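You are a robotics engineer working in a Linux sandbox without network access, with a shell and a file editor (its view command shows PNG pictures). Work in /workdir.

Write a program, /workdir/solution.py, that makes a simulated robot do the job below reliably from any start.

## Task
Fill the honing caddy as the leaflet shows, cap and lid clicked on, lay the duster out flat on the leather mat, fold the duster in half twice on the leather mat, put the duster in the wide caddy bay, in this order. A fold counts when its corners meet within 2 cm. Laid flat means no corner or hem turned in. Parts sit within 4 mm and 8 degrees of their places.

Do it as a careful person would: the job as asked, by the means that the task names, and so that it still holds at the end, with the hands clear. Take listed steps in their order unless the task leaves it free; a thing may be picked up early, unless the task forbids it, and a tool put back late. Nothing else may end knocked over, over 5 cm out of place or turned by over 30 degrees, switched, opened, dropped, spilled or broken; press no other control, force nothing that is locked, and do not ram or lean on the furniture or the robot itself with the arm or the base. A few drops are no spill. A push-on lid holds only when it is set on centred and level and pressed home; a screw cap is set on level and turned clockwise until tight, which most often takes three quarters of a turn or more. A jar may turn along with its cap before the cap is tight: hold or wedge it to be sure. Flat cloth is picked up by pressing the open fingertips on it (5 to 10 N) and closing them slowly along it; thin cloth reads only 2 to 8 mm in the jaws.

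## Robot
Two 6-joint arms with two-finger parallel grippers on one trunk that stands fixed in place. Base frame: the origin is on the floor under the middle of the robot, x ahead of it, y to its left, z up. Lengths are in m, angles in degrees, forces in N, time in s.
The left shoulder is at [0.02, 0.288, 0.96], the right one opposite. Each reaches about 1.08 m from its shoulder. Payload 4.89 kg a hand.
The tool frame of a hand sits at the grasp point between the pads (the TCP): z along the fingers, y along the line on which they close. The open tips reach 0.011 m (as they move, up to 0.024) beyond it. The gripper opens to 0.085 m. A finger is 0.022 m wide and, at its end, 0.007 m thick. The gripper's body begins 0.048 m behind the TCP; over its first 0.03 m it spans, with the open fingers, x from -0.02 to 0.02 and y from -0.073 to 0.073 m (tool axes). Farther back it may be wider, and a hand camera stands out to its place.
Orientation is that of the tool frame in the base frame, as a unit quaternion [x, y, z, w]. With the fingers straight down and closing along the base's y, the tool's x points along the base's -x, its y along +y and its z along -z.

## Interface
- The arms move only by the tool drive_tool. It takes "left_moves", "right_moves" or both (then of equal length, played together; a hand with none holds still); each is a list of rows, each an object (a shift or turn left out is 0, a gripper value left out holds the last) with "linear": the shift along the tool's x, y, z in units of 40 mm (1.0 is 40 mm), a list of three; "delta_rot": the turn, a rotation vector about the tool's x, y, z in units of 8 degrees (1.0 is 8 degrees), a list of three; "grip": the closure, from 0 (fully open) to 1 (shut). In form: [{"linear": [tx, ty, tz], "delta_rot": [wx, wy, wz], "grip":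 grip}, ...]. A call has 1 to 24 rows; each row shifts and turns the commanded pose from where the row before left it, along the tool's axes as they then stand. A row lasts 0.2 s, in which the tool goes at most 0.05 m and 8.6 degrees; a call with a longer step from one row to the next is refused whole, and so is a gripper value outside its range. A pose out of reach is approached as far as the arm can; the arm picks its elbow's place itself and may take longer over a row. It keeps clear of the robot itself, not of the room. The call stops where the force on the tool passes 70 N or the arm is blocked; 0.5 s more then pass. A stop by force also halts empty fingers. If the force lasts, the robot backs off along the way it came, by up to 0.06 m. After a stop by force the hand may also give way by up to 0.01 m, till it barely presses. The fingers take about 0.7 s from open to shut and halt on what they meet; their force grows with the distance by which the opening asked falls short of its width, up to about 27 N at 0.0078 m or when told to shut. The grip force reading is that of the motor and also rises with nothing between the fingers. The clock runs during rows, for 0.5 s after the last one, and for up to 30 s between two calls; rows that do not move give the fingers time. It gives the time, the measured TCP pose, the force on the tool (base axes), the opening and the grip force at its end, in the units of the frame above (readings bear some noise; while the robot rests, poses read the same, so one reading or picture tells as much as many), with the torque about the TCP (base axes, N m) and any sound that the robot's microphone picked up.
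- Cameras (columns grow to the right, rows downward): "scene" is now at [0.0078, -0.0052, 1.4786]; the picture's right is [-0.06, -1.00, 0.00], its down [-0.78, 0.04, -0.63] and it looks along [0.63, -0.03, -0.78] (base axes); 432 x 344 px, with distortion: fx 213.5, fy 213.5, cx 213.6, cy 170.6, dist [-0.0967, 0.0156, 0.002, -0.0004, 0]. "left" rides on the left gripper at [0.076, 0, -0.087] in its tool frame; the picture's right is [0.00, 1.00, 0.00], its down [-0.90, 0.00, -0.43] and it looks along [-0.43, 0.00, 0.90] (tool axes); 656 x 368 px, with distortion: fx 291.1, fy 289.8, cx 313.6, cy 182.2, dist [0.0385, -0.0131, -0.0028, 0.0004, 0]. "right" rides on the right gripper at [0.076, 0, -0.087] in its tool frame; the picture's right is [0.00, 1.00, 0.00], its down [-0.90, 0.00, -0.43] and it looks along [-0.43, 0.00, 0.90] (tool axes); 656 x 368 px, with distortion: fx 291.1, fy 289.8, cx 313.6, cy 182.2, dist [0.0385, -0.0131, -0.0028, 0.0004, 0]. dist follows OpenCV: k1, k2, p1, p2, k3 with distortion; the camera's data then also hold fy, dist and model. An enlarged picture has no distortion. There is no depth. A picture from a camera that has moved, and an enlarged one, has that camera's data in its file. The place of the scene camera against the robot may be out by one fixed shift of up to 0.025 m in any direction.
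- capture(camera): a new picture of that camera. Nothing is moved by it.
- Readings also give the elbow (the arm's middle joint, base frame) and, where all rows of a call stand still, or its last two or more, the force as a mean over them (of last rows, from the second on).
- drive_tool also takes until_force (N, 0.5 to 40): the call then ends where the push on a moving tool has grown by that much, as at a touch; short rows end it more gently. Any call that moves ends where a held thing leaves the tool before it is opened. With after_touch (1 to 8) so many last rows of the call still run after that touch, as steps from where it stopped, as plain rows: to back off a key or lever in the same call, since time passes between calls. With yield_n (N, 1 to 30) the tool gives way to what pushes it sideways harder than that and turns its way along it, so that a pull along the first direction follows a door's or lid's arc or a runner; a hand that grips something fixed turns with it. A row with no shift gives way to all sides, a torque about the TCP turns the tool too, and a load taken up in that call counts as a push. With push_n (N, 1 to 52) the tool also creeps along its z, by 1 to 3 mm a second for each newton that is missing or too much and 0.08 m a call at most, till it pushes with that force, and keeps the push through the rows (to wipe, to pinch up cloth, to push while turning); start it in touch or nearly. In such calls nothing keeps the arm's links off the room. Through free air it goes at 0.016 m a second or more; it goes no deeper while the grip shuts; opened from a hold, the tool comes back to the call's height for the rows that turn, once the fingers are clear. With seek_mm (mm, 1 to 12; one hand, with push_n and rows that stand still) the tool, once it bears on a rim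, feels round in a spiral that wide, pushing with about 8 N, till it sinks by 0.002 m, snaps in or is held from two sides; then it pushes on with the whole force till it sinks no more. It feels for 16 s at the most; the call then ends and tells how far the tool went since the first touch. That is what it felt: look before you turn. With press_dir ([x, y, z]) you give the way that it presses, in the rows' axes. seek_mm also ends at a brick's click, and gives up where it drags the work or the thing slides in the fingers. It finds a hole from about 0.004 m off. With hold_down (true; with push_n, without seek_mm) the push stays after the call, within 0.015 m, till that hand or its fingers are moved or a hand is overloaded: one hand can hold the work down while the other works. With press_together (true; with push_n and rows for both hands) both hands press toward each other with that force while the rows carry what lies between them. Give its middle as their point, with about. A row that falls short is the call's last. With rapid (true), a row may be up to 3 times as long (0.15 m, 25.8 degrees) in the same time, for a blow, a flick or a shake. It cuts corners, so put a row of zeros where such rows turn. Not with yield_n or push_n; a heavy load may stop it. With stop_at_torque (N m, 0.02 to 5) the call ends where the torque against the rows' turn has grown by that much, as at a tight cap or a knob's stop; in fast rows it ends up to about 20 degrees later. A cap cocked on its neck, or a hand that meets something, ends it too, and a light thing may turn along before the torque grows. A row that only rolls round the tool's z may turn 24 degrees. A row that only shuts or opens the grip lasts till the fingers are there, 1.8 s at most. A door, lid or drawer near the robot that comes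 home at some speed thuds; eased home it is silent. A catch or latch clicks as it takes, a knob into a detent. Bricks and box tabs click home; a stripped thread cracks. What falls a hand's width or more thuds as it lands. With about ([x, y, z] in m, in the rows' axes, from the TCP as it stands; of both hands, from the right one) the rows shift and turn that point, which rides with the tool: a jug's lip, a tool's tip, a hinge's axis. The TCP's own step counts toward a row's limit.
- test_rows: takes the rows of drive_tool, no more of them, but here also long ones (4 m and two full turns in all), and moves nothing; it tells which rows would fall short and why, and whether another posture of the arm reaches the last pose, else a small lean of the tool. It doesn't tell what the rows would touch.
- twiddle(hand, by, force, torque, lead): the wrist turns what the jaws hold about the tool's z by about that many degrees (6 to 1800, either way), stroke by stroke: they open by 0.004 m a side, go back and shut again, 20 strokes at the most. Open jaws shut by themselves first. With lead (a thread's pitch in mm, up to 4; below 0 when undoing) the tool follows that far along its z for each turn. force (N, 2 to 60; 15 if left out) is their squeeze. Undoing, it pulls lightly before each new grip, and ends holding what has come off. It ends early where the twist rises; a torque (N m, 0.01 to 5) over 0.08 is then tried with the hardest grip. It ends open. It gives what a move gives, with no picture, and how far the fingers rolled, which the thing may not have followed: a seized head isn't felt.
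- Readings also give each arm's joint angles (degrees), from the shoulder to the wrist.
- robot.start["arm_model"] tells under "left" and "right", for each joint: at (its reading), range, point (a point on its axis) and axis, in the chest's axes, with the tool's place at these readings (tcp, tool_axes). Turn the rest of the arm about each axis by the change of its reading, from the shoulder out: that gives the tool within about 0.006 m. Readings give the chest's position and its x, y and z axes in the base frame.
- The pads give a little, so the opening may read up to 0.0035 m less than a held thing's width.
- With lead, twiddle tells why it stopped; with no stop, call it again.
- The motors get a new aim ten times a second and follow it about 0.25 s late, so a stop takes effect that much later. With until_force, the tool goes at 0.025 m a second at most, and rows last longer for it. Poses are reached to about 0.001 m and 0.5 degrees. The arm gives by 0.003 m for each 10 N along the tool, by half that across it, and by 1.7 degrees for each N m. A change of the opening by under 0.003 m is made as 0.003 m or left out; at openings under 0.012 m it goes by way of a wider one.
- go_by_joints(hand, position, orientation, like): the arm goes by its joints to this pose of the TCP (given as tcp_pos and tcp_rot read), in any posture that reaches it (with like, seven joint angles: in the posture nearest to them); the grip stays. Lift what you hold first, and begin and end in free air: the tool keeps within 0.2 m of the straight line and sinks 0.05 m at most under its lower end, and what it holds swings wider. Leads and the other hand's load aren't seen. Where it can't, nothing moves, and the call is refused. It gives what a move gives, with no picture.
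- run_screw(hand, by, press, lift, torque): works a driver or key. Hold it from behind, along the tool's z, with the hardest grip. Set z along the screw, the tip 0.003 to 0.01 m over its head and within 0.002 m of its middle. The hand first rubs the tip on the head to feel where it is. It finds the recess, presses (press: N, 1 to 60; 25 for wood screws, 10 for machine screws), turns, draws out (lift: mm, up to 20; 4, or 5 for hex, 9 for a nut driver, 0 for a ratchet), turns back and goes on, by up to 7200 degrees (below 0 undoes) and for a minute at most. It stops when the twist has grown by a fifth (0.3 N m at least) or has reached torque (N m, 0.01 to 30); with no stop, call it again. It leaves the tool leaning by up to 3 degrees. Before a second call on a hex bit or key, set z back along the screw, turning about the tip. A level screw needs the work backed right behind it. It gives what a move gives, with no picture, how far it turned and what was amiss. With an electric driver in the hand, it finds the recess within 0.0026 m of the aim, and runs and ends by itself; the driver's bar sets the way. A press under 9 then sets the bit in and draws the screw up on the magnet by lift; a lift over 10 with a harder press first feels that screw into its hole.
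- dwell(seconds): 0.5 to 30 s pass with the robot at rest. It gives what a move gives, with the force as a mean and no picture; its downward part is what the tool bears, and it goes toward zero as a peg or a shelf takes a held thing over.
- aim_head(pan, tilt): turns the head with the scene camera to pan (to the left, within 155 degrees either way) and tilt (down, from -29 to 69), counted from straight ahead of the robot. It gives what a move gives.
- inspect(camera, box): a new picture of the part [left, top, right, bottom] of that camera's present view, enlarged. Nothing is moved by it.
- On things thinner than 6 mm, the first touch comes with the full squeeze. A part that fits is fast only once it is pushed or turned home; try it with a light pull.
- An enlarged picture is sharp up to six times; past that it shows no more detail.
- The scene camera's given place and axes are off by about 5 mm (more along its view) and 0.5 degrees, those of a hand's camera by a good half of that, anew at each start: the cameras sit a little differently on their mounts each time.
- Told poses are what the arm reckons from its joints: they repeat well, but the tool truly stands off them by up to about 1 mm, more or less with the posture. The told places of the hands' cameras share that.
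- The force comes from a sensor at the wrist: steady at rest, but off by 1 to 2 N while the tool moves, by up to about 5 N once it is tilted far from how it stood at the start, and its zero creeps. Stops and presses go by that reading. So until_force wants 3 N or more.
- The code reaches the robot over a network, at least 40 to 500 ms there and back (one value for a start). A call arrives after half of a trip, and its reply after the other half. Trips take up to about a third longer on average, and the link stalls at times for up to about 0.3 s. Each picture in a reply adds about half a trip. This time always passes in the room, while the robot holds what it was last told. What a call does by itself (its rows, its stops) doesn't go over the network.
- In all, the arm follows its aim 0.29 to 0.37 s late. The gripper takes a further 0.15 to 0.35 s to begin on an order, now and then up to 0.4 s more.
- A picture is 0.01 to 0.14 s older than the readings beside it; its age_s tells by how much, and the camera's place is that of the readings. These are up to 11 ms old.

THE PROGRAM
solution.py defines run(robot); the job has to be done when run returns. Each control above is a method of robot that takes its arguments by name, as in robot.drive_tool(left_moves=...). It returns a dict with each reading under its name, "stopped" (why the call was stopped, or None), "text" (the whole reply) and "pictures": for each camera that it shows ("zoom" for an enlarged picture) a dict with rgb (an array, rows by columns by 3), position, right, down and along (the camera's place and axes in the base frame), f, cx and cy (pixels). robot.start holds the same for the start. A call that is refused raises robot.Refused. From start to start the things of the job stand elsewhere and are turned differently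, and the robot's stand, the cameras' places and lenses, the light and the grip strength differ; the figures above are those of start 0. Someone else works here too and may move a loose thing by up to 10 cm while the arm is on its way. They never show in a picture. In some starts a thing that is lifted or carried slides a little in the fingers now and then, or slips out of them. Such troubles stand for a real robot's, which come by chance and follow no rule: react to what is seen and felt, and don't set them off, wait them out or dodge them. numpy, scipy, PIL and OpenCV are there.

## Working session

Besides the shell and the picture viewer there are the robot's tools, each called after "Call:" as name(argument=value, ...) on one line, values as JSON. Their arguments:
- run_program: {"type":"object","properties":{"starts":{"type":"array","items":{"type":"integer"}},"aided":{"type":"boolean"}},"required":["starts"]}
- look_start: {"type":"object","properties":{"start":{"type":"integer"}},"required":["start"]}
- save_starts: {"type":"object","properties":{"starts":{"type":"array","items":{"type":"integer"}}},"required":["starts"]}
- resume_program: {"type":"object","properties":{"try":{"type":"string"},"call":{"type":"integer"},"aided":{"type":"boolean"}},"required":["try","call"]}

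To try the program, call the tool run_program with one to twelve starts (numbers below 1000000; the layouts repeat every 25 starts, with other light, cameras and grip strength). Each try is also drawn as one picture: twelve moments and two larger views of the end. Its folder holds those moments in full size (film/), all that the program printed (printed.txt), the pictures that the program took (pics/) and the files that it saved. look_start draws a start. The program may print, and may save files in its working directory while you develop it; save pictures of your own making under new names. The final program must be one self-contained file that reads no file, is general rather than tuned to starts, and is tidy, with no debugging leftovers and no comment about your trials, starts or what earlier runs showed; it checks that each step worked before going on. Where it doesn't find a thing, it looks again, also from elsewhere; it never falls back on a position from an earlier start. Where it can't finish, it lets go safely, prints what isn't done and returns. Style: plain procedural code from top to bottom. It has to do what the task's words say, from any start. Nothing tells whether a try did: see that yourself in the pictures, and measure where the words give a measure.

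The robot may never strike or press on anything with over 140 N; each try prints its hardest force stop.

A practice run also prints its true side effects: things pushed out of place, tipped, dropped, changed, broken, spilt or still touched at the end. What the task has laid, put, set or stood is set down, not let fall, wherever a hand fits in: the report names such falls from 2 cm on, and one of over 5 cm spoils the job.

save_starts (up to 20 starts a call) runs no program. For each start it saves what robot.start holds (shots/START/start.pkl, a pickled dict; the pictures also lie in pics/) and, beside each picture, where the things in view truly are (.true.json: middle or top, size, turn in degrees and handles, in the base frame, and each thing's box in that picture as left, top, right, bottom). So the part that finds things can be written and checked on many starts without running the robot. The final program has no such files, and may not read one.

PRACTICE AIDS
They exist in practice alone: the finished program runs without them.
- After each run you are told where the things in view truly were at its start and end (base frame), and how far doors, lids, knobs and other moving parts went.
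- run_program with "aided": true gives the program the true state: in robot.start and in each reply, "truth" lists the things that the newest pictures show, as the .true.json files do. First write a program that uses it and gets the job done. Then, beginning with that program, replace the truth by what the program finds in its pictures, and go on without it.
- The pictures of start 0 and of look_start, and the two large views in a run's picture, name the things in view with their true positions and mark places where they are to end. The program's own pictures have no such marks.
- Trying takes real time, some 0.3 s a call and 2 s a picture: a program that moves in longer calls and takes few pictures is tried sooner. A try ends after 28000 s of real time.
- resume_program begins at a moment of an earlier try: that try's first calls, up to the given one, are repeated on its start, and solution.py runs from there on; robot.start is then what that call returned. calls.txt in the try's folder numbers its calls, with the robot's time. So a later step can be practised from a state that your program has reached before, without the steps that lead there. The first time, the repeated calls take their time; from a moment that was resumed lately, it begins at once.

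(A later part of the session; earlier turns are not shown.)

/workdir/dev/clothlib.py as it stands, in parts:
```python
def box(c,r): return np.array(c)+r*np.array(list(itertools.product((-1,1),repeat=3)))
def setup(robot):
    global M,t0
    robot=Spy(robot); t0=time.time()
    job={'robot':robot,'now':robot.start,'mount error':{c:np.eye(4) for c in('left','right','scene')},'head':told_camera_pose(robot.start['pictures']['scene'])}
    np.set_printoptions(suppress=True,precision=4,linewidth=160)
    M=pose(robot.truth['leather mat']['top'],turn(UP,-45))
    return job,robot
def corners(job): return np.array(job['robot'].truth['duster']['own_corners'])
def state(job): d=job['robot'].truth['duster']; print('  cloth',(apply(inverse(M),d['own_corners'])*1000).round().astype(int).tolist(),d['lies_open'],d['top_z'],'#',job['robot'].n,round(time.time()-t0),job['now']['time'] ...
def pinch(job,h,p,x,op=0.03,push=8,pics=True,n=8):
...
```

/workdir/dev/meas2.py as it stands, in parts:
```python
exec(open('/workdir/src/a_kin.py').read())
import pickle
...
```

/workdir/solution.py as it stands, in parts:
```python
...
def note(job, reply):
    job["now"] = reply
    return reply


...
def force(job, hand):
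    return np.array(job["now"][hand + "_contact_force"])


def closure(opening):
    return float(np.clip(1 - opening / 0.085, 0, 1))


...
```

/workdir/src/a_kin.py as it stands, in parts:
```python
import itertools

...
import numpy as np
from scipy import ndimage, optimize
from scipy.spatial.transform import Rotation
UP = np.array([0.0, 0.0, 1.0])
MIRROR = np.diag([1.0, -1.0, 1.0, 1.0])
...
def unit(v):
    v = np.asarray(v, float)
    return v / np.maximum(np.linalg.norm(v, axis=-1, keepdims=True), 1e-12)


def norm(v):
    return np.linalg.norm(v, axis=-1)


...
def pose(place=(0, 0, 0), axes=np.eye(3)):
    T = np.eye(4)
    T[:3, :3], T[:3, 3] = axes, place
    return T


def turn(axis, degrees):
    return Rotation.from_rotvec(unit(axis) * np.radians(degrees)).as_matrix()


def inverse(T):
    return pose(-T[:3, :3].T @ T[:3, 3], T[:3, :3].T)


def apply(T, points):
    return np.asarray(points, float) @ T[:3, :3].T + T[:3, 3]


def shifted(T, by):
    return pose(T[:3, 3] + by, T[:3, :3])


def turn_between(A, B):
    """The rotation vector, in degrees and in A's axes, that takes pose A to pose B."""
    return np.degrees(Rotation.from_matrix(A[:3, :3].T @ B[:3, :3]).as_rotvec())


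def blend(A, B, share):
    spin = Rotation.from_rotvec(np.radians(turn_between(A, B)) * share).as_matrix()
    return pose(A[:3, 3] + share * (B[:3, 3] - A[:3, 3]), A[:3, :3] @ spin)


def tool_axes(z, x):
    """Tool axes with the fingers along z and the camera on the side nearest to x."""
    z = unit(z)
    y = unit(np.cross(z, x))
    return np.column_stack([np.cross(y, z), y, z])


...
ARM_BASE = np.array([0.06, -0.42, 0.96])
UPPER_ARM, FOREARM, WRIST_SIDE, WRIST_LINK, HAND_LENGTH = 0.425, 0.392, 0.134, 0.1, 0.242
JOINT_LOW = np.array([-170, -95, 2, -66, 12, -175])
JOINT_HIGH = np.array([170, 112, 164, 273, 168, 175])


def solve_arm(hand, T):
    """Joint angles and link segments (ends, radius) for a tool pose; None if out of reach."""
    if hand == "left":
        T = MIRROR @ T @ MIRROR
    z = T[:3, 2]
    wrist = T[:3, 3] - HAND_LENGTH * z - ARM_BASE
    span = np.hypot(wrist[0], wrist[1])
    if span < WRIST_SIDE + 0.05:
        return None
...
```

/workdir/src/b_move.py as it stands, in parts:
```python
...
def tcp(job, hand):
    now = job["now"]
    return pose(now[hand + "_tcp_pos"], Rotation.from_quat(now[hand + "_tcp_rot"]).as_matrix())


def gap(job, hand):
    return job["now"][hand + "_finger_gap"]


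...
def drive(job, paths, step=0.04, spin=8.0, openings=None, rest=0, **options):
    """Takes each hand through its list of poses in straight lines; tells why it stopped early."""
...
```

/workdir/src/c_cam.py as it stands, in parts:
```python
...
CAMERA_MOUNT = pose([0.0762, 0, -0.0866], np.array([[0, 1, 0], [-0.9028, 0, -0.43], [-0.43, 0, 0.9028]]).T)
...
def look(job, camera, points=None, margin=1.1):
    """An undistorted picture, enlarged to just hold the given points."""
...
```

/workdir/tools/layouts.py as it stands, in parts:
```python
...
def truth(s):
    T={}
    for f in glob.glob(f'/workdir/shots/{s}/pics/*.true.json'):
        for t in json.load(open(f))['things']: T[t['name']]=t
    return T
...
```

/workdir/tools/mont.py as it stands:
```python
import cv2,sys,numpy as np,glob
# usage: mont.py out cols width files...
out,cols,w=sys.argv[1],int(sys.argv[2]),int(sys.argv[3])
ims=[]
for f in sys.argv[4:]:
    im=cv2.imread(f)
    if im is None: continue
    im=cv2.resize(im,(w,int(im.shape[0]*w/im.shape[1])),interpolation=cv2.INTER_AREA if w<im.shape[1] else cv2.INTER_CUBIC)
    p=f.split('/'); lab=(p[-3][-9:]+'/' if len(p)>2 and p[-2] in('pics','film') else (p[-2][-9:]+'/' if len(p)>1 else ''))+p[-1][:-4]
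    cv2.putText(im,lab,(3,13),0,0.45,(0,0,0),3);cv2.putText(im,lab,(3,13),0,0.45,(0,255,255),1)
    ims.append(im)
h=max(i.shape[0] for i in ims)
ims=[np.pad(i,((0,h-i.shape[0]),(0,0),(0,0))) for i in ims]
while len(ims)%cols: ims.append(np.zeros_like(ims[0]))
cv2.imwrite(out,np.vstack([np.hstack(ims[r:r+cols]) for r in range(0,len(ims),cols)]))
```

View /workdir/pics/m1.png

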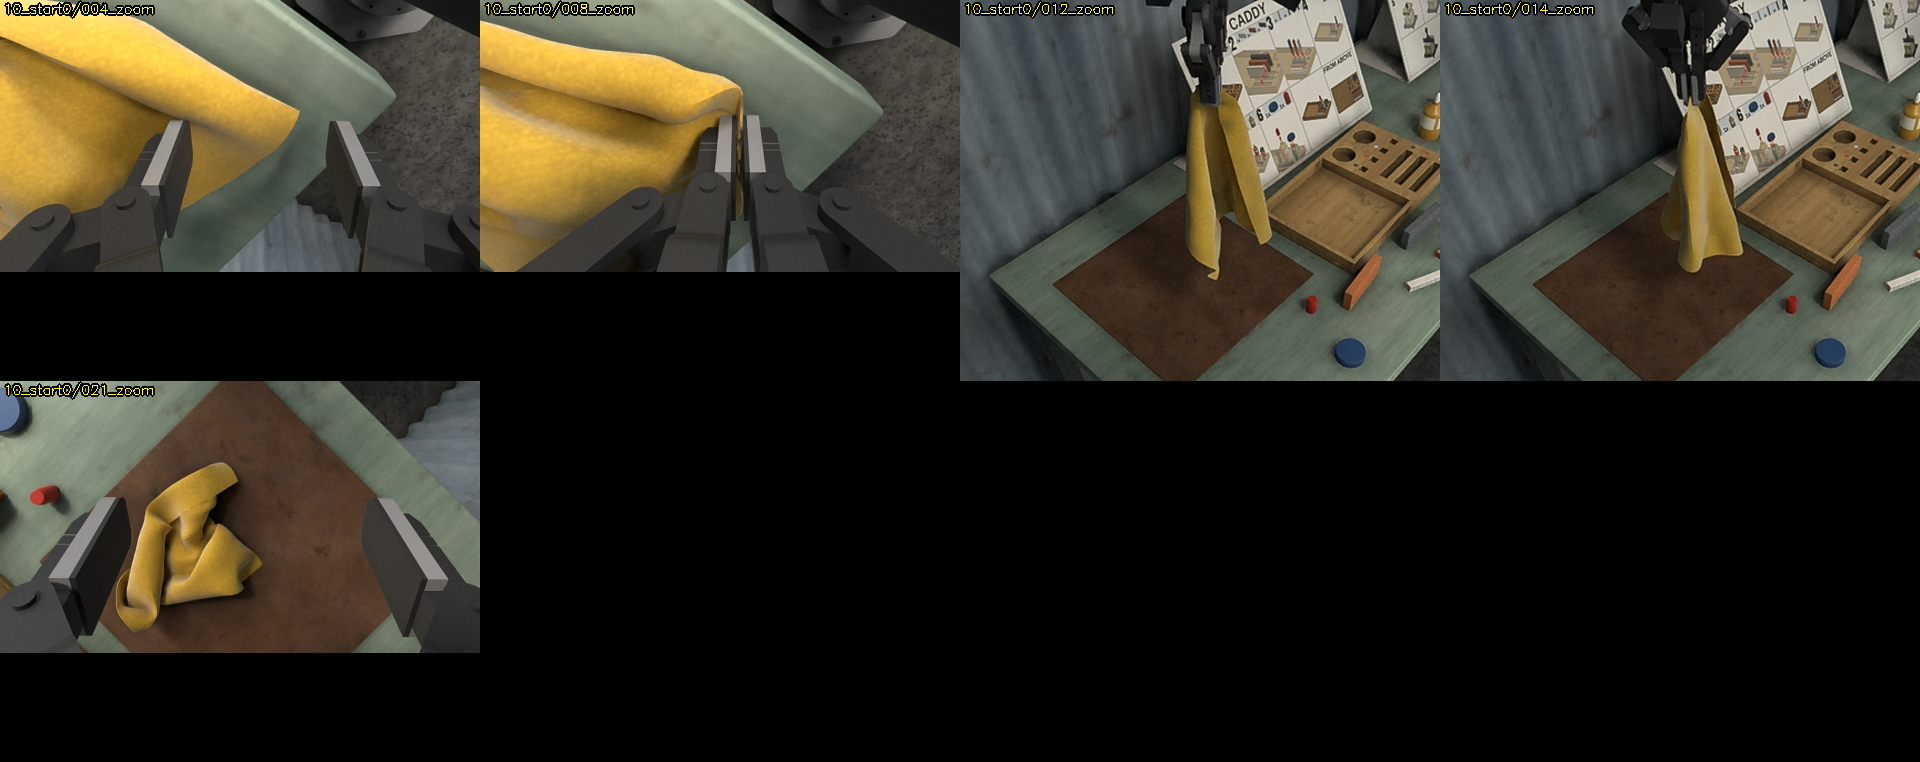

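```bash
cd /workdir && python3 - <<'E'
s=open('src/a_kin.py').read()
i=s.index("def solve_arm")
s=s[:i]+'''def solve_arm(hand, T, spare=3.0):
    """The six joint angles for a tool pose, or None where it is out of reach."""
    if hand == "left":
        T = MIRROR @ T @ MIRROR
    z = T[:3, 2]
    wrist = T[:3, 3] - HAND_LENGTH * z - ARM_BASE
    span = np.hypot(wrist[0], wrist[1])
    if span < WRIST_SIDE + 0.05:
        return None
    pan = np.arctan2(wrist[1], wrist[0]) - np.arcsin(WRIST_SIDE / span)
    out, side = np.array([np.cos(pan), np.sin(pan), 0]), np.array([-np.sin(pan), np.cos(pan), 0])
    pitch = np.arctan2(-z @ out, -z[2])
    link = np.cos(pitch) * out - np.sin(pitch) * UP
    knuckle = wrist - WRIST_LINK * link
    a, b = knuckle @ out, knuckle[2]
    cosine = (a * a + b * b - UPPER_ARM ** 2 - FOREARM ** 2) / (2 * UPPER_ARM * FOREARM)
    if abs(cosine) > 1:
        return None
    bend = np.arccos(cosine)
    lift = np.arctan2(a, b) - np.arctan2(FOREARM * np.sin(bend), UPPER_ARM + FOREARM * cosine)
    roll = np.arctan2(link @ T[:3, 1], -link @ T[:3, 0])
    joints = np.degrees([pan, lift, bend, lift + bend - pitch, np.arccos(np.clip(z @ side, -1, 1)), roll])
    if np.any(joints < JOINT_LOW + spare) or np.any(joints > JOINT_HIGH - spare):
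        return None
    return joints


def place_arm(hand, joints):
    """The tool pose for six joint angles, and balls (x, y, z, radius) that fill the arm's links."""
    pan, lift, bend, nod, swing, roll = np.radians(joints)
    out, side = np.array([np.cos(pan), np.sin(pan), 0]), np.array([-np.sin(pan), np.cos(pan), 0])
    pitch = lift + bend - nod
    link, below = np.cos(pitch) * out - np.sin(pitch) * UP, -np.sin(pitch) * out - np.cos(pitch) * UP
    elbow = UPPER_ARM * (np.sin(lift) * out + np.cos(lift) * UP)
    cuff = elbow + FOREARM * (np.sin(lift + bend) * out + np.cos(lift + bend) * UP)
    knuckle = cuff + WRIST_SIDE * side
    wrist = knuckle + WRIST_LINK * link
    z = np.cos(swing) * side + np.sin(swing) * below
    across = np.sin(swing) * side - np.cos(swing) * below
    x, y = np.sin(roll) * across - np.cos(roll) * link, np.cos(roll) * across + np.sin(roll) * link
    T = pose(ARM_BASE + wrist + HAND_LENGTH * z, np.column_stack([x, y, z]))
    links = [(elbow + 0.16 * side, elbow, 0.07, 3), (elbow, cuff, 0.05, 8), (cuff - 0.025 * side, knuckle, 0.05, 6),
             (knuckle - 0.025 * link, wrist, 0.05, 5), (wrist - 0.025 * z, wrist + 0.07 * z, 0.048, 4)]
    balls = np.vstack([np.column_stack([ARM_BASE + a + np.arange(n)[:, None] / (n - 1) * (b - a), np.full(n, radius)])
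                       for a, b, radius, n in links])
    if hand == "left":
        return MIRROR @ T @ MIRROR, balls * [1, -1, 1, 1]
    return T, balls


def tip_reach(opening):
    """How far the fingertips stand beyond the TCP at this opening."""
    return np.sqrt(0.0571 ** 2 - (opening / 2 - 0.0054) ** 2) - 0.0327


@functools.lru_cache(maxsize=None)
def gripper_balls(opening):
    """Balls (x, y, z, radius) that outline the gripper and its camera, in the tool frame."""
    half, tip = 500 * opening, 1000 * tip_reach(opening)
    finger = [(x, half + y, tip - z, 0) for x in (-11, -4, 4, 11) for y in (0.5, 7) for z in (0.5, 9, 18, 27, 36)]
    finger += [(x, half + 12.5, tip - z, 0) for x in (-7, 0, 7) for z in (8, 17, 26, 35)]
    joint, heel, crank = (half + 7, tip - 43), (half + 25, tip - 50), (55 + half / 5, -64 - half / 2)
    for a, b, width, n in ((joint, heel, 9, 3), (joint, (13, -77), 13, 6), (heel, crank, 8, 6)):
        finger += [(x, y, z, 6.5) for y, z in np.linspace(a, b, n) for x in (-width, 0, width)]
    body = [(0, y, z, 16) for y, z in ((-12, -63), (12, -63), (-26, -80), (0, -80), (26, -80), (-44, -78), (44, -78))]
    body += [(0, 0, -122, 40), (0, 0, -148, 40), (81, 0, -99, 21), (54, 0, -113, 9)]
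    return np.vstack([finger, np.array(finger) * [1, -1, 1, 1], body]) / 1000


def moved_balls(T, balls):
    return np.column_stack([apply(T, balls[:, :3]), balls[:, 3]])


def block(T, low, high, is_round=False):
    """A solid: the box between two corners in frame T, or the upright cylinder that fits into it."""
    low, high = np.array(low, float), np.array(high, float)
    return inverse(T @ pose((low + high) / 2)), (high - low) / 2, is_round


def stack_solids(solids):
    return tuple(np.array(column) for column in zip(*solids))


def distance_to(solids, balls):
    frames, halves, is_round = solids
    q = np.abs(balls[:, :3] @ frames[:, :3, :3].transpose(0, 2, 1) + frames[:, None, :3, 3])
    q[is_round, :, 0] = np.hypot(q[is_round, :, 0], q[is_round, :, 1])
    q[is_round, :, 1] = 0
    q -= halves[:, None]
    return float((norm(np.maximum(q, 0)) + np.minimum(q.max(-1), 0) - balls[:, 3]).min())


def distance_between(balls, others):
    return float((spatial.distance.cdist(balls[:, :3], others[:, :3]) - balls[:, 3:] - others[:, 3]).min())
'''
s=s.replace("import itertools","import functools\nimport itertools").replace("ndimage, optimize","ndimage, optimize, spatial").replace("[-170, -95, 2, -66, 12, -175]","[-170, -95, 5, -66, 15, -172]").replace("[170, 112, 164, 273, 168, 175]","[170, 112, 160, 270, 165, 172]")
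open('src/a_kin.py','w').write(s)
s=open('src/b_move.py').read()
s+='''

def joints_of(job, hand):
    return np.delete(np.array(job["now"][hand + "_joint angles"], float), 2)


def other(hand):
    return "left" if hand == "right" else "right"


def arm_balls(hand, joints, opening):
    T, links = place_arm(hand, joints)
    return np.vstack([links, moved_balls(T, gripper_balls(round(opening, 3)))])


def sweep(stops):
    """Joint angles in small steps through a list of postures."""
    legs = [np.linspace(a, b, 2 + int(np.max(np.abs(b - a) / [2.5, 2.5, 5, 6, 6, 8])))[1:] for a, b in zip(stops, stops[1:])]
    return np.vstack(legs)


def find_route(job, hand, goal, opening, solids, load=None):
    """Tool poses that lead to the goal clear of the room, the things and the other arm, or None."""
    here, there = joints_of(job, hand), solve_arm(hand, goal, spare=0)
    if there is None:
        return None
    mate = arm_balls(other(hand), joints_of(job, other(hand)), gap(job, other(hand)))
    mate = mate[mate[:, 3] > 0.005]

    def room(joints):
        balls = arm_balls(hand, joints, opening)
        if load is not None:
            balls = np.vstack([balls, moved_balls(place_arm(hand, joints)[0], load)])
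        return min(distance_to(solids, balls), distance_between(balls[::2], mate) - 0.01)

    def raised(joints, by):
        return joints - by * np.array([0, 1.3, -0.6, 0.7, 0, 0])

    ends = min(room(here), room(there))
    best, best_path = min(0.002, ends - 0.002), None
    for first, last in sorted(itertools.product((0, 3, 7, 13, 21), repeat=2), key=sum):
        path = sweep([here, raised(here, first), raised(there, last), there])
        if np.any(path < JOINT_LOW - 3) or np.any(path > JOINT_HIGH + 3):
            continue
        least = np.inf
        for joints in path[np.argsort(np.arange(len(path)) % 4, kind="stable")]:
            least = min(least, room(joints))
            if least <= best:
                break
        if least > best:
            best, best_path = least, path
        if best > min(0.02, ends - 0.002) and best_path is not None:
            break
    if best_path is None:
        return None
    return [place_arm(hand, joints)[0] for joints in best_path[:-1]] + [goal]


def thinned(start, path, step, spin):
    """The path redrawn as poses that lie one full row apart."""
    path = [start] + path
    lengths = [max(norm(B[:3, 3] - A[:3, 3]) / step, norm(turn_between(A, B)) / spin, 1e-6) for A, B in zip(path, path[1:])]
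    marks = np.concatenate([[0], np.cumsum(lengths)])
    places = np.interp(np.linspace(0, marks[-1], int(marks[-1]) + 2)[1:-1], marks, np.arange(len(path)))
    return [blend(path[int(k)], path[int(k) + 1], k % 1) for k in places] + [path[-1]]


def travel(job, hand, goal, opening=None, load=None, ignore=(), rest=1):
    """Takes a hand through free air to the goal; tells whether it got there."""
    width = gap(job, hand) if opening is None else opening
    path = find_route(job, hand, goal, width, obstacles(job, ignore), load)
    if path is None:
        return False
    pace = 1.0 if load is not None else 1.8
    path = thinned(tcp(job, hand), path, 0.046 * pace, 8.0 * pace)
    drive(job, {hand: path}, step=0.049 * pace, spin=8.5 * pace, rest=rest, rapid=pace > 1,
          openings=None if opening is None else {hand: opening})
    return norm(tcp(job, hand)[:3, 3] - goal[:3, 3]) < 0.008 and norm(turn_between(tcp(job, hand), goal)) < 4
'''
open('src/b_move.py','w').write(s)
s=open('src/c_cam.py').read()
s+='''

def box_corners(middle, half):
    return np.array(middle) + np.array(half) * np.array(list(itertools.product((-1, 1), repeat=3)))


def viewing_pose(target, sight, distance, camera_side):
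    """The tool pose whose camera sees the target along this line of sight, clear of the fingers."""
    axes = tool_axes(sight, camera_side) @ turn([0, 1, 0], 16)
    return pose(np.array(target) - distance * unit(sight) - axes @ CAMERA_MOUNT[:3, 3], axes)


def go_and_look(job, hand, points, distance, sight=-UP, camera_side=None):
    """A picture of the points, taken from as near to the wished line of sight as the arm gets."""
    target, solids = np.mean(points, axis=0), obstacles(job)
    outward = unit((target - ARM_BASE * [1, 1 if hand == "right" else -1, 1]) * [1, 1, 0])
    camera_side = -job["bench"][:3, 1] if camera_side is None else camera_side
    for lean, swing in itertools.product((0, 0.12, 0.25, 0.4, 0.6, 0.8, 1.1, 1.5), (0, 30, -30, 60)):
        T = viewing_pose(target, unit(sight) + lean * turn(UP, swing) @ outward, distance, camera_side)
        joints = solve_arm(hand, T, spare=10)
        if joints is not None and distance_to(solids, arm_balls(hand, joints, 0.085)) > 0.02:
            if travel(job, hand, T, opening=0.085, rest=2):
                return look(job, hand, points)
    return None
'''
open('src/c_cam.py','w').write(s)
E
cat > dev/survey1.py <<'E'
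def obstacles(job,ignore=()):
    B=job['bench']
    return stack_solids([block(B,[-.22,-.345,-.1],[1.3,.26,0]),block(B,[-1,.24,-1],[2,.5,1.5]),block(B,[.17,.04,0],[1.3,.25,.13]),block(B,[.17,.1,0],[1.3,.25,.28]),block(B,[.88,-.3,0],[1.3,.25,.35]),block(B,[.1,-.345,0],[.9,.05,.03]),block(B,[.55,-.345,0],[.9,.05,.1])])
def run(robot):
    job,robot=setup(robot)
    B=job['bench']=shifted(M,-0.003*UP)
    travel(job,'left',pose([0.33,0.36,1.03],tool_axes(-UP,[-1,0,0])))
    travel(job,'right',pose([0.45,-0.6,1.05],tool_axes(-UP,[-1,0,0])))
    look(job,'scene',apply(B,box([0.3,-0.05,0],np.array([.55,.3,0]))))
    look(job,'scene',apply(B,box([0.6,-0.12,0.03],np.array([.22,.22,0.03]))))
    go_and_look(job,'right',apply(B,box([0,0,0],np.array([.2,.2,0]))),0.42)
    go_and_look(job,'right',apply(B,box([-0.06,-0.25,0],np.array([.16,.1,0]))),0.33)
    for u in (0.2,0.43,0.66):
        go_and_look(job,'right',apply(B,box([u,-0.15,0],np.array([.2,.19,0]))),0.4)
    c=robot.truth['honing caddy']; C=pose(c['centre'],turn(UP,c['yaw']))
    P=apply(C,box([0.1,-0.025,0.015],np.array([.075,.075,0])))
    u,v=B[:3,0],B[:3,1]
    for sight,side in((-UP+0.6*v,-v),(-UP+0.7*u,-u),(-UP-0.1*v,v-0.3*u),(-UP-0.35*u,u-0.3*v)):
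        w=go_and_look(job,'right',P,0.25,sight,side)
        print(w and w['pose'][:3,2].round(2),end=' ')
    print(round(time.time()-t0))
E
cat src/[abc]_*.py dev/hook.py dev/clothlib.py dev/survey1.py > solution.py; python3 - <<'E'
exec(open('/workdir/solution.py').read())
for h in('left','right'):
    q=np.array([10,20,80,130,70,50.]); print(solve_arm(h,place_arm(h,q)[0]))
t=time.time(); S=obstacles({'bench':np.eye(4)})
for i in range(100): distance_to(S,arm_balls('right',q,0.03))
print(time.time()-t,len(arm_balls('right',q,0.03)))
E
```

```text
[ 10.  20.  80. 130.  70.  50.]
[ 10.  20.  80. 130.  70.  50.]
0.03391313552856445 231
```

Call:
run_program(starts=[1,2,5,6], aided=true)

```text
start 1: the program ran to its end; ended at 28 s after 22 calls; force stops 0; side effects: none; picture: runs/011_start1/film.png
truly, at the start (base frame, m): honing caddy middle [0.847, -0.293, 0.755], turned -45.0 degrees; coarse bench stone middle [0.66, -0.403, 0.761], turned -49.0 degrees; coarse slip stone middle [0.792, -0.519, 0.746], turned -135.0 degrees; medium bench stone middle [0.632, -0.27, 0.761], turned -45.0 degrees; medium slip stone middle [0.725, -0.421, 0.746], turned 0.0 degrees; fine bench stone middle [0.805, -0.439, 0.761], turned -49.0 degrees; fine slip stone middle [0.615, -0.158, 0.746], turned -135.0 degrees; brass wire brush middle [0.933, -0.537, 0.746], turned -150.0 degrees; honing oil bottle middle [1.053, -0.534, 0.79], turned -59.0 degrees; polishing paste pot middle [1.097, -0.364, 0.764], turned -114.0 degrees; nozzle cap middle [0.69, -0.329, 0.754], turned -67.0 degrees; paste pot lid middle [0.483, -0.183, 0.746], turned -130.0 degrees; duster middle [0.447, -0.09, 0.756], its own corners [[0.536, -0.124, 0.743], [0.486,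 -0.151, 0.741], [0.323, -0.041, 0.741], [0.515, 0.008, 0.744]], 40% lying open; leather mat top [0.686, 0.056, 0.743], turned -45.0 degrees; wide caddy bay top [0.795, -0.241, 0.748], turned -45.0 degrees
truly, at the end (base frame, m): honing caddy middle [0.847, -0.293, 0.755], turned -45.0 degrees; coarse bench stone middle [0.66, -0.403, 0.761], turned -49.0 degrees; coarse slip stone middle [0.792, -0.519, 0.746], turned -135.0 degrees; medium bench stone middle [0.632, -0.27, 0.761], turned -45.0 degrees; medium slip stone middle [0.725, -0.421, 0.746], turned 0.0 degrees; fine bench stone middle [0.805, -0.439, 0.761], turned -49.0 degrees; fine slip stone middle [0.615, -0.158, 0.746], turned -135.0 degrees; brass wire brush middle [0.933, -0.537, 0.746], turned -150.0 degrees; honing oil bottle middle [1.053, -0.534, 0.79], turned -59.0 degrees; polishing paste pot middle [1.097, -0.364, 0.764], turned -114.0 degrees; nozzle cap middle [0.69, -0.329, 0.754], turned -67.0 degrees; paste pot lid middle [0.483, -0.183, 0.746], turned -130.0 degrees; duster middle [0.447, -0.09, 0.756], its own corners [[0.536, -0.124, 0.743], [0.486, -0.151, 0.741], [0.323, -0.041, 0.741], [0.515, 0.008, 0.744]], 40% lying open; leather mat top [0.686, 0.056, 0.743], turned -45.0 degrees; wide caddy bay top [0.795, -0.241, 0.748], turned -45.0 degrees; honing caddy leaflet middle [1.074, -0.128, 0.873], turned -45.0 degrees
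[ 0.46  0.46 -0.76] [ 0.5  -0.49 -0.72] [-0.15 -0.21 -0.97] [-0.3   0.37 -0.88] 36

start 2: the program ran to its end; ended at 26 s after 22 calls; force stops 0; side effects: none; picture: runs/011_start2/film.png
truly, at the start (base frame, m): honing caddy middle [0.893, -0.218, 0.755], turned 134.0 degrees; coarse bench stone middle [0.785, -0.323, 0.761], turned -52.0 degrees; coarse slip stone middle [0.838, -0.469, 0.746], turned 0.0 degrees; medium bench stone middle [0.552, -0.223, 0.761], turned -42.0 degrees; medium slip stone middle [0.759, -0.384, 0.746], turned 0.0 degrees; fine bench stone middle [0.711, -0.392, 0.761], turned -48.0 degrees; fine slip stone middle [0.647, -0.116, 0.746], turned 45.0 degrees; brass wire brush middle [0.976, -0.434, 0.746], turned -125.0 degrees; honing oil bottle middle [1.073, -0.441, 0.79], turned 107.0 degrees; polishing paste pot middle [1.023, -0.535, 0.764], turned -127.0 degrees; nozzle cap middle [0.58, -0.086, 0.754], turned 7.0 degrees; paste pot lid middle [0.683, -0.234, 0.746], turned -64.0 degrees; duster middle [0.473, -0.036, 0.758], its own corners [[0.577, -0.062, 0.754], [0.516, -0.1, 0.75], [0.368, 0.012, 0.741], [0.538, 0.022, 0.741]], 35% lying open; leather mat top [0.686, 0.127, 0.743], turned -45.0 degrees; wide caddy bay top [0.944, -0.271, 0.748], turned 134.0 degrees
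truly, at the end (base frame, m): honing caddy middle [0.893, -0.218, 0.755], turned 134.0 degrees; coarse bench stone middle [0.785, -0.323, 0.761], turned -52.0 degrees; medium bench stone middle [0.552, -0.223, 0.761], turned -42.0 degrees; fine slip stone middle [0.647, -0.116, 0.746], turned 45.0 degrees; honing oil bottle middle [1.073, -0.441, 0.79], turned 107.0 degrees; nozzle cap middle [0.58, -0.086, 0.754], turned 7.0 degrees; paste pot lid middle [0.683, -0.234, 0.746], turned -64.0 degrees; duster middle [0.473, -0.036, 0.758], its own corners [[0.577, -0.062, 0.754], [0.516, -0.1, 0.75], [0.368, 0.012, 0.741], [0.538, 0.022, 0.741]], 35% lying open; leather mat top [0.686, 0.127, 0.743], turned -45.0 degrees; wide caddy bay top [0.944, -0.271, 0.748], turned 134.0 degrees; honing caddy leaflet middle [1.111, -0.1, 0.873], turned -45.0 degrees
[ 0.46  0.46 -0.76] [ 0.5  -0.49 -0.71] [-0.15 -0.22 -0.96] [-0.3   0.37 -0.88] 35

start 5: the program ran to its end; ended at 27 s after 22 calls; force stops 0; side effects: none; picture: runs/011_start5/film.png
truly, at the start (base frame, m): honing caddy middle [0.891, -0.177, 0.755], turned -45.0 degrees; coarse bench stone middle [0.6, -0.198, 0.761], turned -45.0 degrees; coarse slip stone middle [0.853, -0.433, 0.746], turned -135.0 degrees; medium bench stone middle [0.735, -0.227, 0.761], turned -35.0 degrees; medium slip stone middle [0.747, -0.297, 0.746], turned -135.0 degrees; fine bench stone middle [0.855, -0.341, 0.761], turned 148.0 degrees; fine slip stone middle [0.667, -0.216, 0.746], turned 0.0 degrees; brass wire brush middle [0.987, -0.439, 0.746], turned -137.0 degrees; honing oil bottle middle [1.122, -0.276, 0.79], turned 79.0 degrees; polishing paste pot middle [1.053, -0.34, 0.764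], turned 85.0 degrees; nozzle cap middle [0.64, -0.042, 0.754], turned 143.0 degrees; paste pot lid middle [0.579, -0.082, 0.746], turned 148.0 degrees; duster middle [0.474, 0.017, 0.757], its own corners [[0.582, -0.002, 0.752], [0.532, -0.042, 0.741], [0.353, 0.046, 0.741], [0.514, 0.104, 0.741]], 35% lying open; leather mat top [0.721, 0.162, 0.743], turned -45.0 degrees; wide caddy bay top [0.839, -0.125, 0.748], turned -45.0 degrees
truly, at the end (base frame, m): honing caddy middle [0.891, -0.177, 0.755], turned -45.0 degrees; coarse bench stone middle [0.6, -0.198, 0.761], turned -45.0 degrees; coarse slip stone middle [0.853, -0.433, 0.746], turned -135.0 degrees; medium bench stone middle [0.735, -0.227, 0.761], turned -35.0 degrees; medium slip stone middle [0.747, -0.297, 0.746], turned -135.0 degrees; fine bench stone middle [0.855, -0.341, 0.761], turned 148.0 degrees; fine slip stone middle [0.667, -0.216, 0.746], turned 0.0 degrees; brass wire brush middle [0.987, -0.439, 0.746], turned -137.0 degrees; honing oil bottle middle [1.122, -0.276, 0.79], turned 79.0 degrees; polishing paste pot middle [1.053, -0.34, 0.764], turned 85.0 degrees; nozzle cap middle [0.64, -0.042, 0.754], turned 143.0 degrees; paste pot lid middle [0.579, -0.082, 0.746], turned 148.0 degrees; duster middle [0.474, 0.017, 0.757], its own corners [[0.582, -0.002, 0.752], [0.532, -0.042, 0.741], [0.353, 0.046, 0.741], [0.514, 0.104, 0.741]], 35% lying open; leather mat top [0.721, 0.162, 0.743], turned -45.0 degrees; wide caddy bay top [0.839, -0.125, 0.748], turned -45.0 degrees; honing caddy leaflet middle [1.109, -0.022, 0.873], turned -45.0 degrees
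[ 0.46  0.46 -0.76] [ 0.49 -0.5  -0.71] [-0.14 -0.21 -0.97] [-0.19  0.39 -0.9 ] 34

start 6: the program ran to its end; ended at 35 s after 22 calls; force stops 0; side effects: none; picture: runs/011_start6/film.png
truly, at the start (base frame, m): honing caddy middle [0.94, -0.265, 0.755], turned -42.0 degrees; coarse bench stone middle [0.849, -0.389, 0.761], turned -62.0 degrees; coarse slip stone middle [0.885, -0.526, 0.746], turned 0.0 degrees; medium bench stone middle [0.744, -0.276, 0.761], turned -53.0 degrees; medium slip stone middle [0.777, -0.383, 0.746], turned 0.0 degrees; fine bench stone middle [0.935, -0.498, 0.761], turned -47.0 degrees; fine slip stone middle [0.701, -0.308, 0.746], turned 0.0 degrees; brass wire brush middle [0.988, -0.559, 0.746], turned -131.0 degrees; honing oil bottle middle [1.109, -0.476, 0.79], turned -30.0 degrees; polishing paste pot middle [1.034, -0.594, 0.764], turned 10.0 degrees; nozzle cap middle [0.637, -0.275, 0.754], turned 168.0 degrees; paste pot lid middle [0.649, -0.204, 0.746], turned -51.0 degrees; duster middle [0.521, -0.1, 0.753], its own corners [[0.63, -0.142, 0.75], [0.582, -0.17, 0.741], [0.42, -0.059, 0.741], [0.558, 0.022, 0.741]], 46% lying open; leather mat top [0.757, 0.057, 0.743], turned -45.0 degrees; wide caddy bay top [0.885, -0.216, 0.748], turned -42.0 degrees
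truly, at the end (base frame, m): honing caddy middle [0.94, -0.265, 0.755], turned -42.0 degrees; coarse bench stone middle [0.849, -0.389, 0.761], turned -62.0 degrees; coarse slip stone middle [0.885, -0.526, 0.746], turned 0.0 degrees; medium bench stone middle [0.744, -0.276, 0.761], turned -53.0 degrees; medium slip stone middle [0.777, -0.383, 0.746], turned 0.0 degrees; fine bench stone middle [0.935, -0.498, 0.761], turned -47.0 degrees; fine slip stone middle [0.701, -0.308, 0.746], turned 0.0 degrees; brass wire brush middle [0.988, -0.559, 0.746], turned -131.0 degrees; honing oil bottle middle [1.109, -0.476, 0.79], turned -30.0 degrees; nozzle cap middle [0.637, -0.275, 0.754], turned 168.0 degrees; paste pot lid middle [0.649, -0.204, 0.746], turned -51.0 degrees; duster middle [0.521, -0.1, 0.753], its own corners [[0.63, -0.142, 0.75], [0.582, -0.17, 0.741], [0.42, -0.059, 0.741], [0.558, 0.022, 0.741]], 46% lying open; leather mat top [0.757, 0.057, 0.743], turned -45.0 degrees; wide caddy bay top [0.885, -0.216, 0.748], turned -42.0 degrees; honing caddy leaflet middle [1.145, -0.128, 0.873], turned -45.0 degrees; cracked tile middle [1.195, -0.615, 0.75], turned -45.0 degrees
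[ 0.46  0.46 -0.76] [ 0.5  -0.49 -0.71] [-0.03 -0.21 -0.98] [-0.06  0.4  -0.92] 41
```

```bash
cd /workdir; ls runs
```

```text
002_start1
004_start0
005_start0
006_start0
007_start0
008_start0
009_start0
010_start0
011_start1
011_start2
011_start5
011_start6
```

```bash
cd /workdir && python3 tools/mont.py pics/m1.png 4 480 runs/011_start5/pics/*zoom.png $(for s in 1 2 6; do ls runs/011_start$s/pics/*zoom.png | sed -n 4p; done) $(for s in 1 6; do ls runs/011_start$s/pics/*zoom.png | sed -n 6p; done)
```

```text
(no output)
```

View /workdir/pics/m1.png

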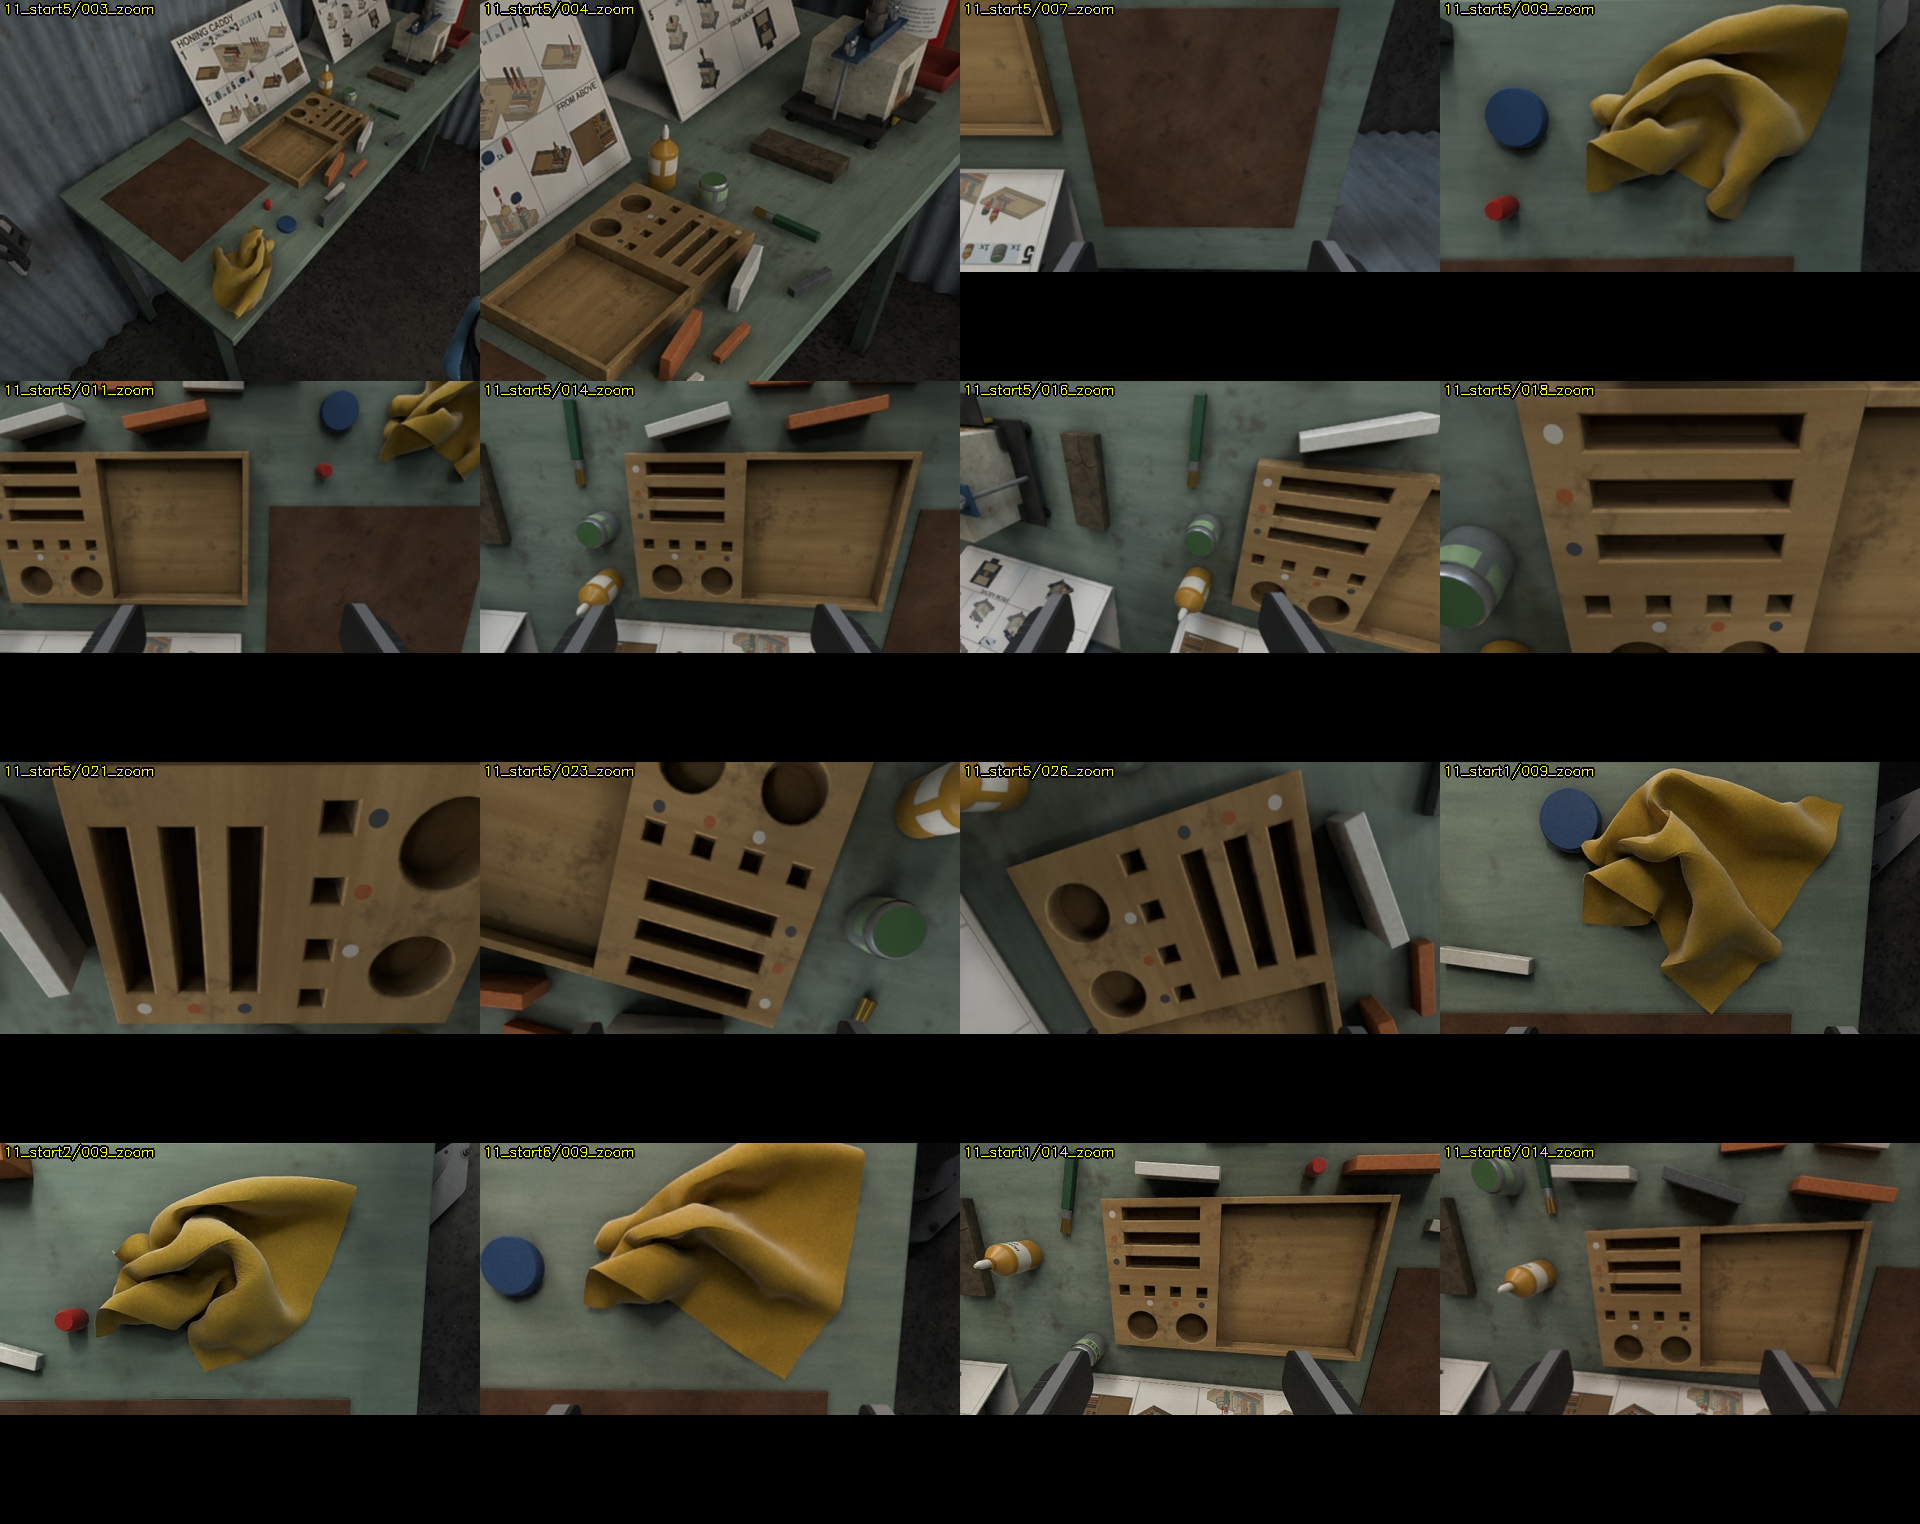

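```bash
cd /workdir && python3 - <<'E'
s=open('src/c_cam.py').read()
s=s.replace('''def viewing_pose(target, sight, distance, camera_side):
    """The tool pose whose camera sees the target along this line of sight, clear of the fingers."""
    axes = tool_axes(sight, camera_side) @ turn([0, 1, 0], 16)
    return pose(np.array(target) - distance * unit(sight) - axes @ CAMERA_MOUNT[:3, 3], axes)
''','''def viewing_pose(points, sight, distance, camera_side):
    """The tool pose whose camera sees the points along this line of sight, as clear of the fingers as may be."""
    eye, axes = np.mean(points, axis=0) - distance * unit(sight), tool_axes(sight, camera_side)
    seen = (points - eye) @ axes
    axes = axes @ turn([0, 1, 0], np.clip(np.degrees(np.arctan2(seen[:, 0], seen[:, 2])).max() - 4, 16, 25))
    return pose(eye - axes @ CAMERA_MOUNT[:3, 3], axes)
''').replace("viewing_pose(target, unit","viewing_pose(points, unit")
open('src/c_cam.py','w').write(s)
E
cat > dev/cloth1.py <<'E'
def obstacles(job,ignore=()):
    B=job['bench']
    return stack_solids([block(B,[-.22,-.345,-.1],[1.3,.26,0]),block(B,[-1,.24,-1],[2,.5,1.5]),block(B,[.185,.04,0],[1.3,.25,.13]),block(B,[.185,.1,0],[1.3,.25,.28]),block(B,[.88,-.3,0],[1.3,.25,.35]),block(B,[.18,-.345,0],[.9,.05,.03]),block(B,[.55,-.345,0],[.9,.05,.1])])
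def run(robot):
    job,robot=setup(robot); B=job['bench']=shifted(M,-0.003*UP); u,v=B[:3,0],B[:3,1]
    c=corners(job)
    b2=unit(u+0.75*v); b3=unit(-v)
    travel(job,'left',pose([*c[3][:2],0.85],tool_axes(-UP,turn(UP,-90)@b3)))
    pinch(job,'left',c[3]+0.03*b3,turn(UP,-90)@b3,0.04)
    travel(job,'right',pose([*c[2][:2],0.85],tool_axes(-UP,turn(UP,-90)@b2)))
    pinch(job,'right',c[2]+0.03*b2,turn(UP,-90)@b2,0.04)
    bl,br=unit(u-v),unit(u+v)
    RL,RR=tool_axes(-UP+0.2*v,turn(UP,-90)@bl),tool_axes(-UP,turn(UP,-90)@br)
    def both(pts,**k): return drive(job,{'left':[pose(apply(M,[a,b+w/2,h+0.024]),RL) for a,b,h,w in pts],'right':[pose(apply(M,[a,b-w/2,h+0.024]),RR) for a,b,h,w in pts]},**k)
    drive(job,{h:[shifted(tcp(job,h),0.24*UP)] for h in('left','right')},step=0.03)
    both([(0,-0.1,0.27,0.18)],step=0.03,rest=3); state(job)
    look(job,'scene',box(apply(M,[0,-0.1,0.15]),0.13))
    for w in (0.19,0.2,0.21,0.22):
        both([(0,-0.1,0.27,w)],rest=3); print(w,force(job,'left')@v,force(job,'right')@v,gap(job,'left'),gap(job,'right'))
        if force(job,'right')@v>2: break
    look(job,'scene',box(apply(M,[0,-0.1,0.15]),0.13)); state(job)
    w-=0.005
    both([(0.13,0,0.26,w),(0.13,0,0.23,w),(-0.06,0,0.04,w),(-0.1,0,0.025,w),(-0.09,0,0.002,w)],step=0.02); state(job)
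    look(job,'left'); look(job,'right')
    note(job,robot.drive_tool(**{h+'_moves':[{'grip':closure(o)} for o in (0.015,0.03,0.045)] for h in('left','right')}))
    both([(-0.09,0,0.1,w)]); state(job)
    travel(job,'right',pose([0.45,-0.3,1.0],tool_axes(-UP,[-1,0,0])))
    go_and_look(job,'left',apply(B,box([0,0,0],np.array([.16,.16,0]))),0.38,camera_side=-u)
E
cat src/[abc]_*.py dev/hook.py dev/clothlib.py dev/cloth1.py > solution.py
```

```text
(no output)
```

Call:
run_program(starts=[1], aided=true)

```text
start 1: the program ran to its end; ended at 45 s after 27 calls; force stops 0; side effects: none; picture: runs/012_start1/film.png
truly, at the start (base frame, m): honing caddy middle [0.847, -0.293, 0.755], turned -45.0 degrees; coarse bench stone middle [0.66, -0.403, 0.761], turned -49.0 degrees; coarse slip stone middle [0.792, -0.519, 0.746], turned -135.0 degrees; medium bench stone middle [0.632, -0.27, 0.761], turned -45.0 degrees; medium slip stone middle [0.725, -0.421, 0.746], turned 0.0 degrees; fine bench stone middle [0.805, -0.439, 0.761], turned -49.0 degrees; fine slip stone middle [0.615, -0.158, 0.746], turned -135.0 degrees; brass wire brush middle [0.933, -0.537, 0.746], turned -150.0 degrees; honing oil bottle middle [1.053, -0.534, 0.79], turned -59.0 degrees; polishing paste pot middle [1.097, -0.364, 0.764], turned -114.0 degrees; nozzle cap middle [0.69, -0.329, 0.754], turned -67.0 degrees; paste pot lid middle [0.483, -0.183, 0.746], turned -130.0 degrees; duster middle [0.447, -0.09, 0.756], its own corners [[0.536, -0.124, 0.743], [0.486, -0.151, 0.741], [0.323, -0.041, 0.741], [0.515, 0.008, 0.744]], 40% lying open; leather mat top [0.686, 0.056, 0.743], turned -45.0 degrees; wide caddy bay top [0.795, -0.241, 0.748], turned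 -45.0 degrees
truly, at the end (base frame, m): honing caddy middle [0.847, -0.293, 0.755], turned -45.0 degrees; coarse bench stone middle [0.66, -0.403, 0.761], turned -49.0 degrees; medium bench stone middle [0.632, -0.27, 0.761], turned -45.0 degrees; medium slip stone middle [0.725, -0.421, 0.746], turned 0.0 degrees; fine bench stone middle [0.805, -0.439, 0.761], turned -49.0 degrees; fine slip stone middle [0.615, -0.158, 0.746], turned -135.0 degrees; brass wire brush middle [0.933, -0.537, 0.746], turned -150.0 degrees; honing oil bottle middle [1.053, -0.534, 0.79], turned -59.0 degrees; polishing paste pot middle [1.097, -0.364, 0.764], turned -114.0 degrees; nozzle cap middle [0.69, -0.329, 0.754], turned -67.0 degrees; paste pot lid middle [0.349, -0.052, 0.746], turned -99.0 degrees; duster middle [0.722, 0.074, 0.751], its own corners [[0.861, 0.072, 0.744], [0.673, -0.077, 0.744], [0.626, 0.051, 0.765], [0.749, 0.197, 0.744]], 59% lying open; leather mat top [0.686, 0.056, 0.743], turned -45.0 degrees; wide caddy bay top [0.795, -0.241, 0.748], turned -45.0 degrees; honing caddy leaflet middle [1.074, -0.128, 0.873], turned -45.0 degrees
0.04 closed 0.7651 [0.1 1.3 9.3] 0.0019 lifted 0.0019
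  cloth [[28, -243, 6], [4, -291, -3], [-192, -332, -2], [-95, -173, 15]] 0.42 0.793 # 7 34 11.4
0.04 closed 0.7658 [0.1 1.  6.8] 0.0019 lifted 0.0019
  cloth [[28, -246, 8], [5, -288, -2], [-175, -317, 18], [-95, -173, 15]] 0.43 0.793 # 14 82 23.4
  cloth [[52, 34, 115], [6, -182, 88], [-8, -188, 258], [-11, -11, 256]] 0.22 1.034 # 16 104 28.6
0.19 -51.830927060973934 51.83092706097393 0.0022 0.0022
  cloth [[27, 10, 81], [12, -209, 83], [-4, -182, 256], [-13, -4, 256]] 0.18 1.035 # 19 114 30.5
   #20 t=35.9 stopped in row 23 (right hand): the held thing left the tool; the commanded pose is now the measured one
  cloth [[112, 135, 1], [85, -103, 1], [-38, -47, 22], [-39, 132, 71]] 0.55 0.837 # 20 138 35.9
  cloth [[112, 135, 1], [85, -103, 1], [-39, -46, 22], [-55, 144, 1]] 0.59 0.778 # 24 150 40.6
```

```bash
cd /workdir; R=$(ls -d runs/* | tail -1); python3 tools/mont.py pics/m1.png 5 384 $R/pics/*zoom.png
```

```text
(no output)
```

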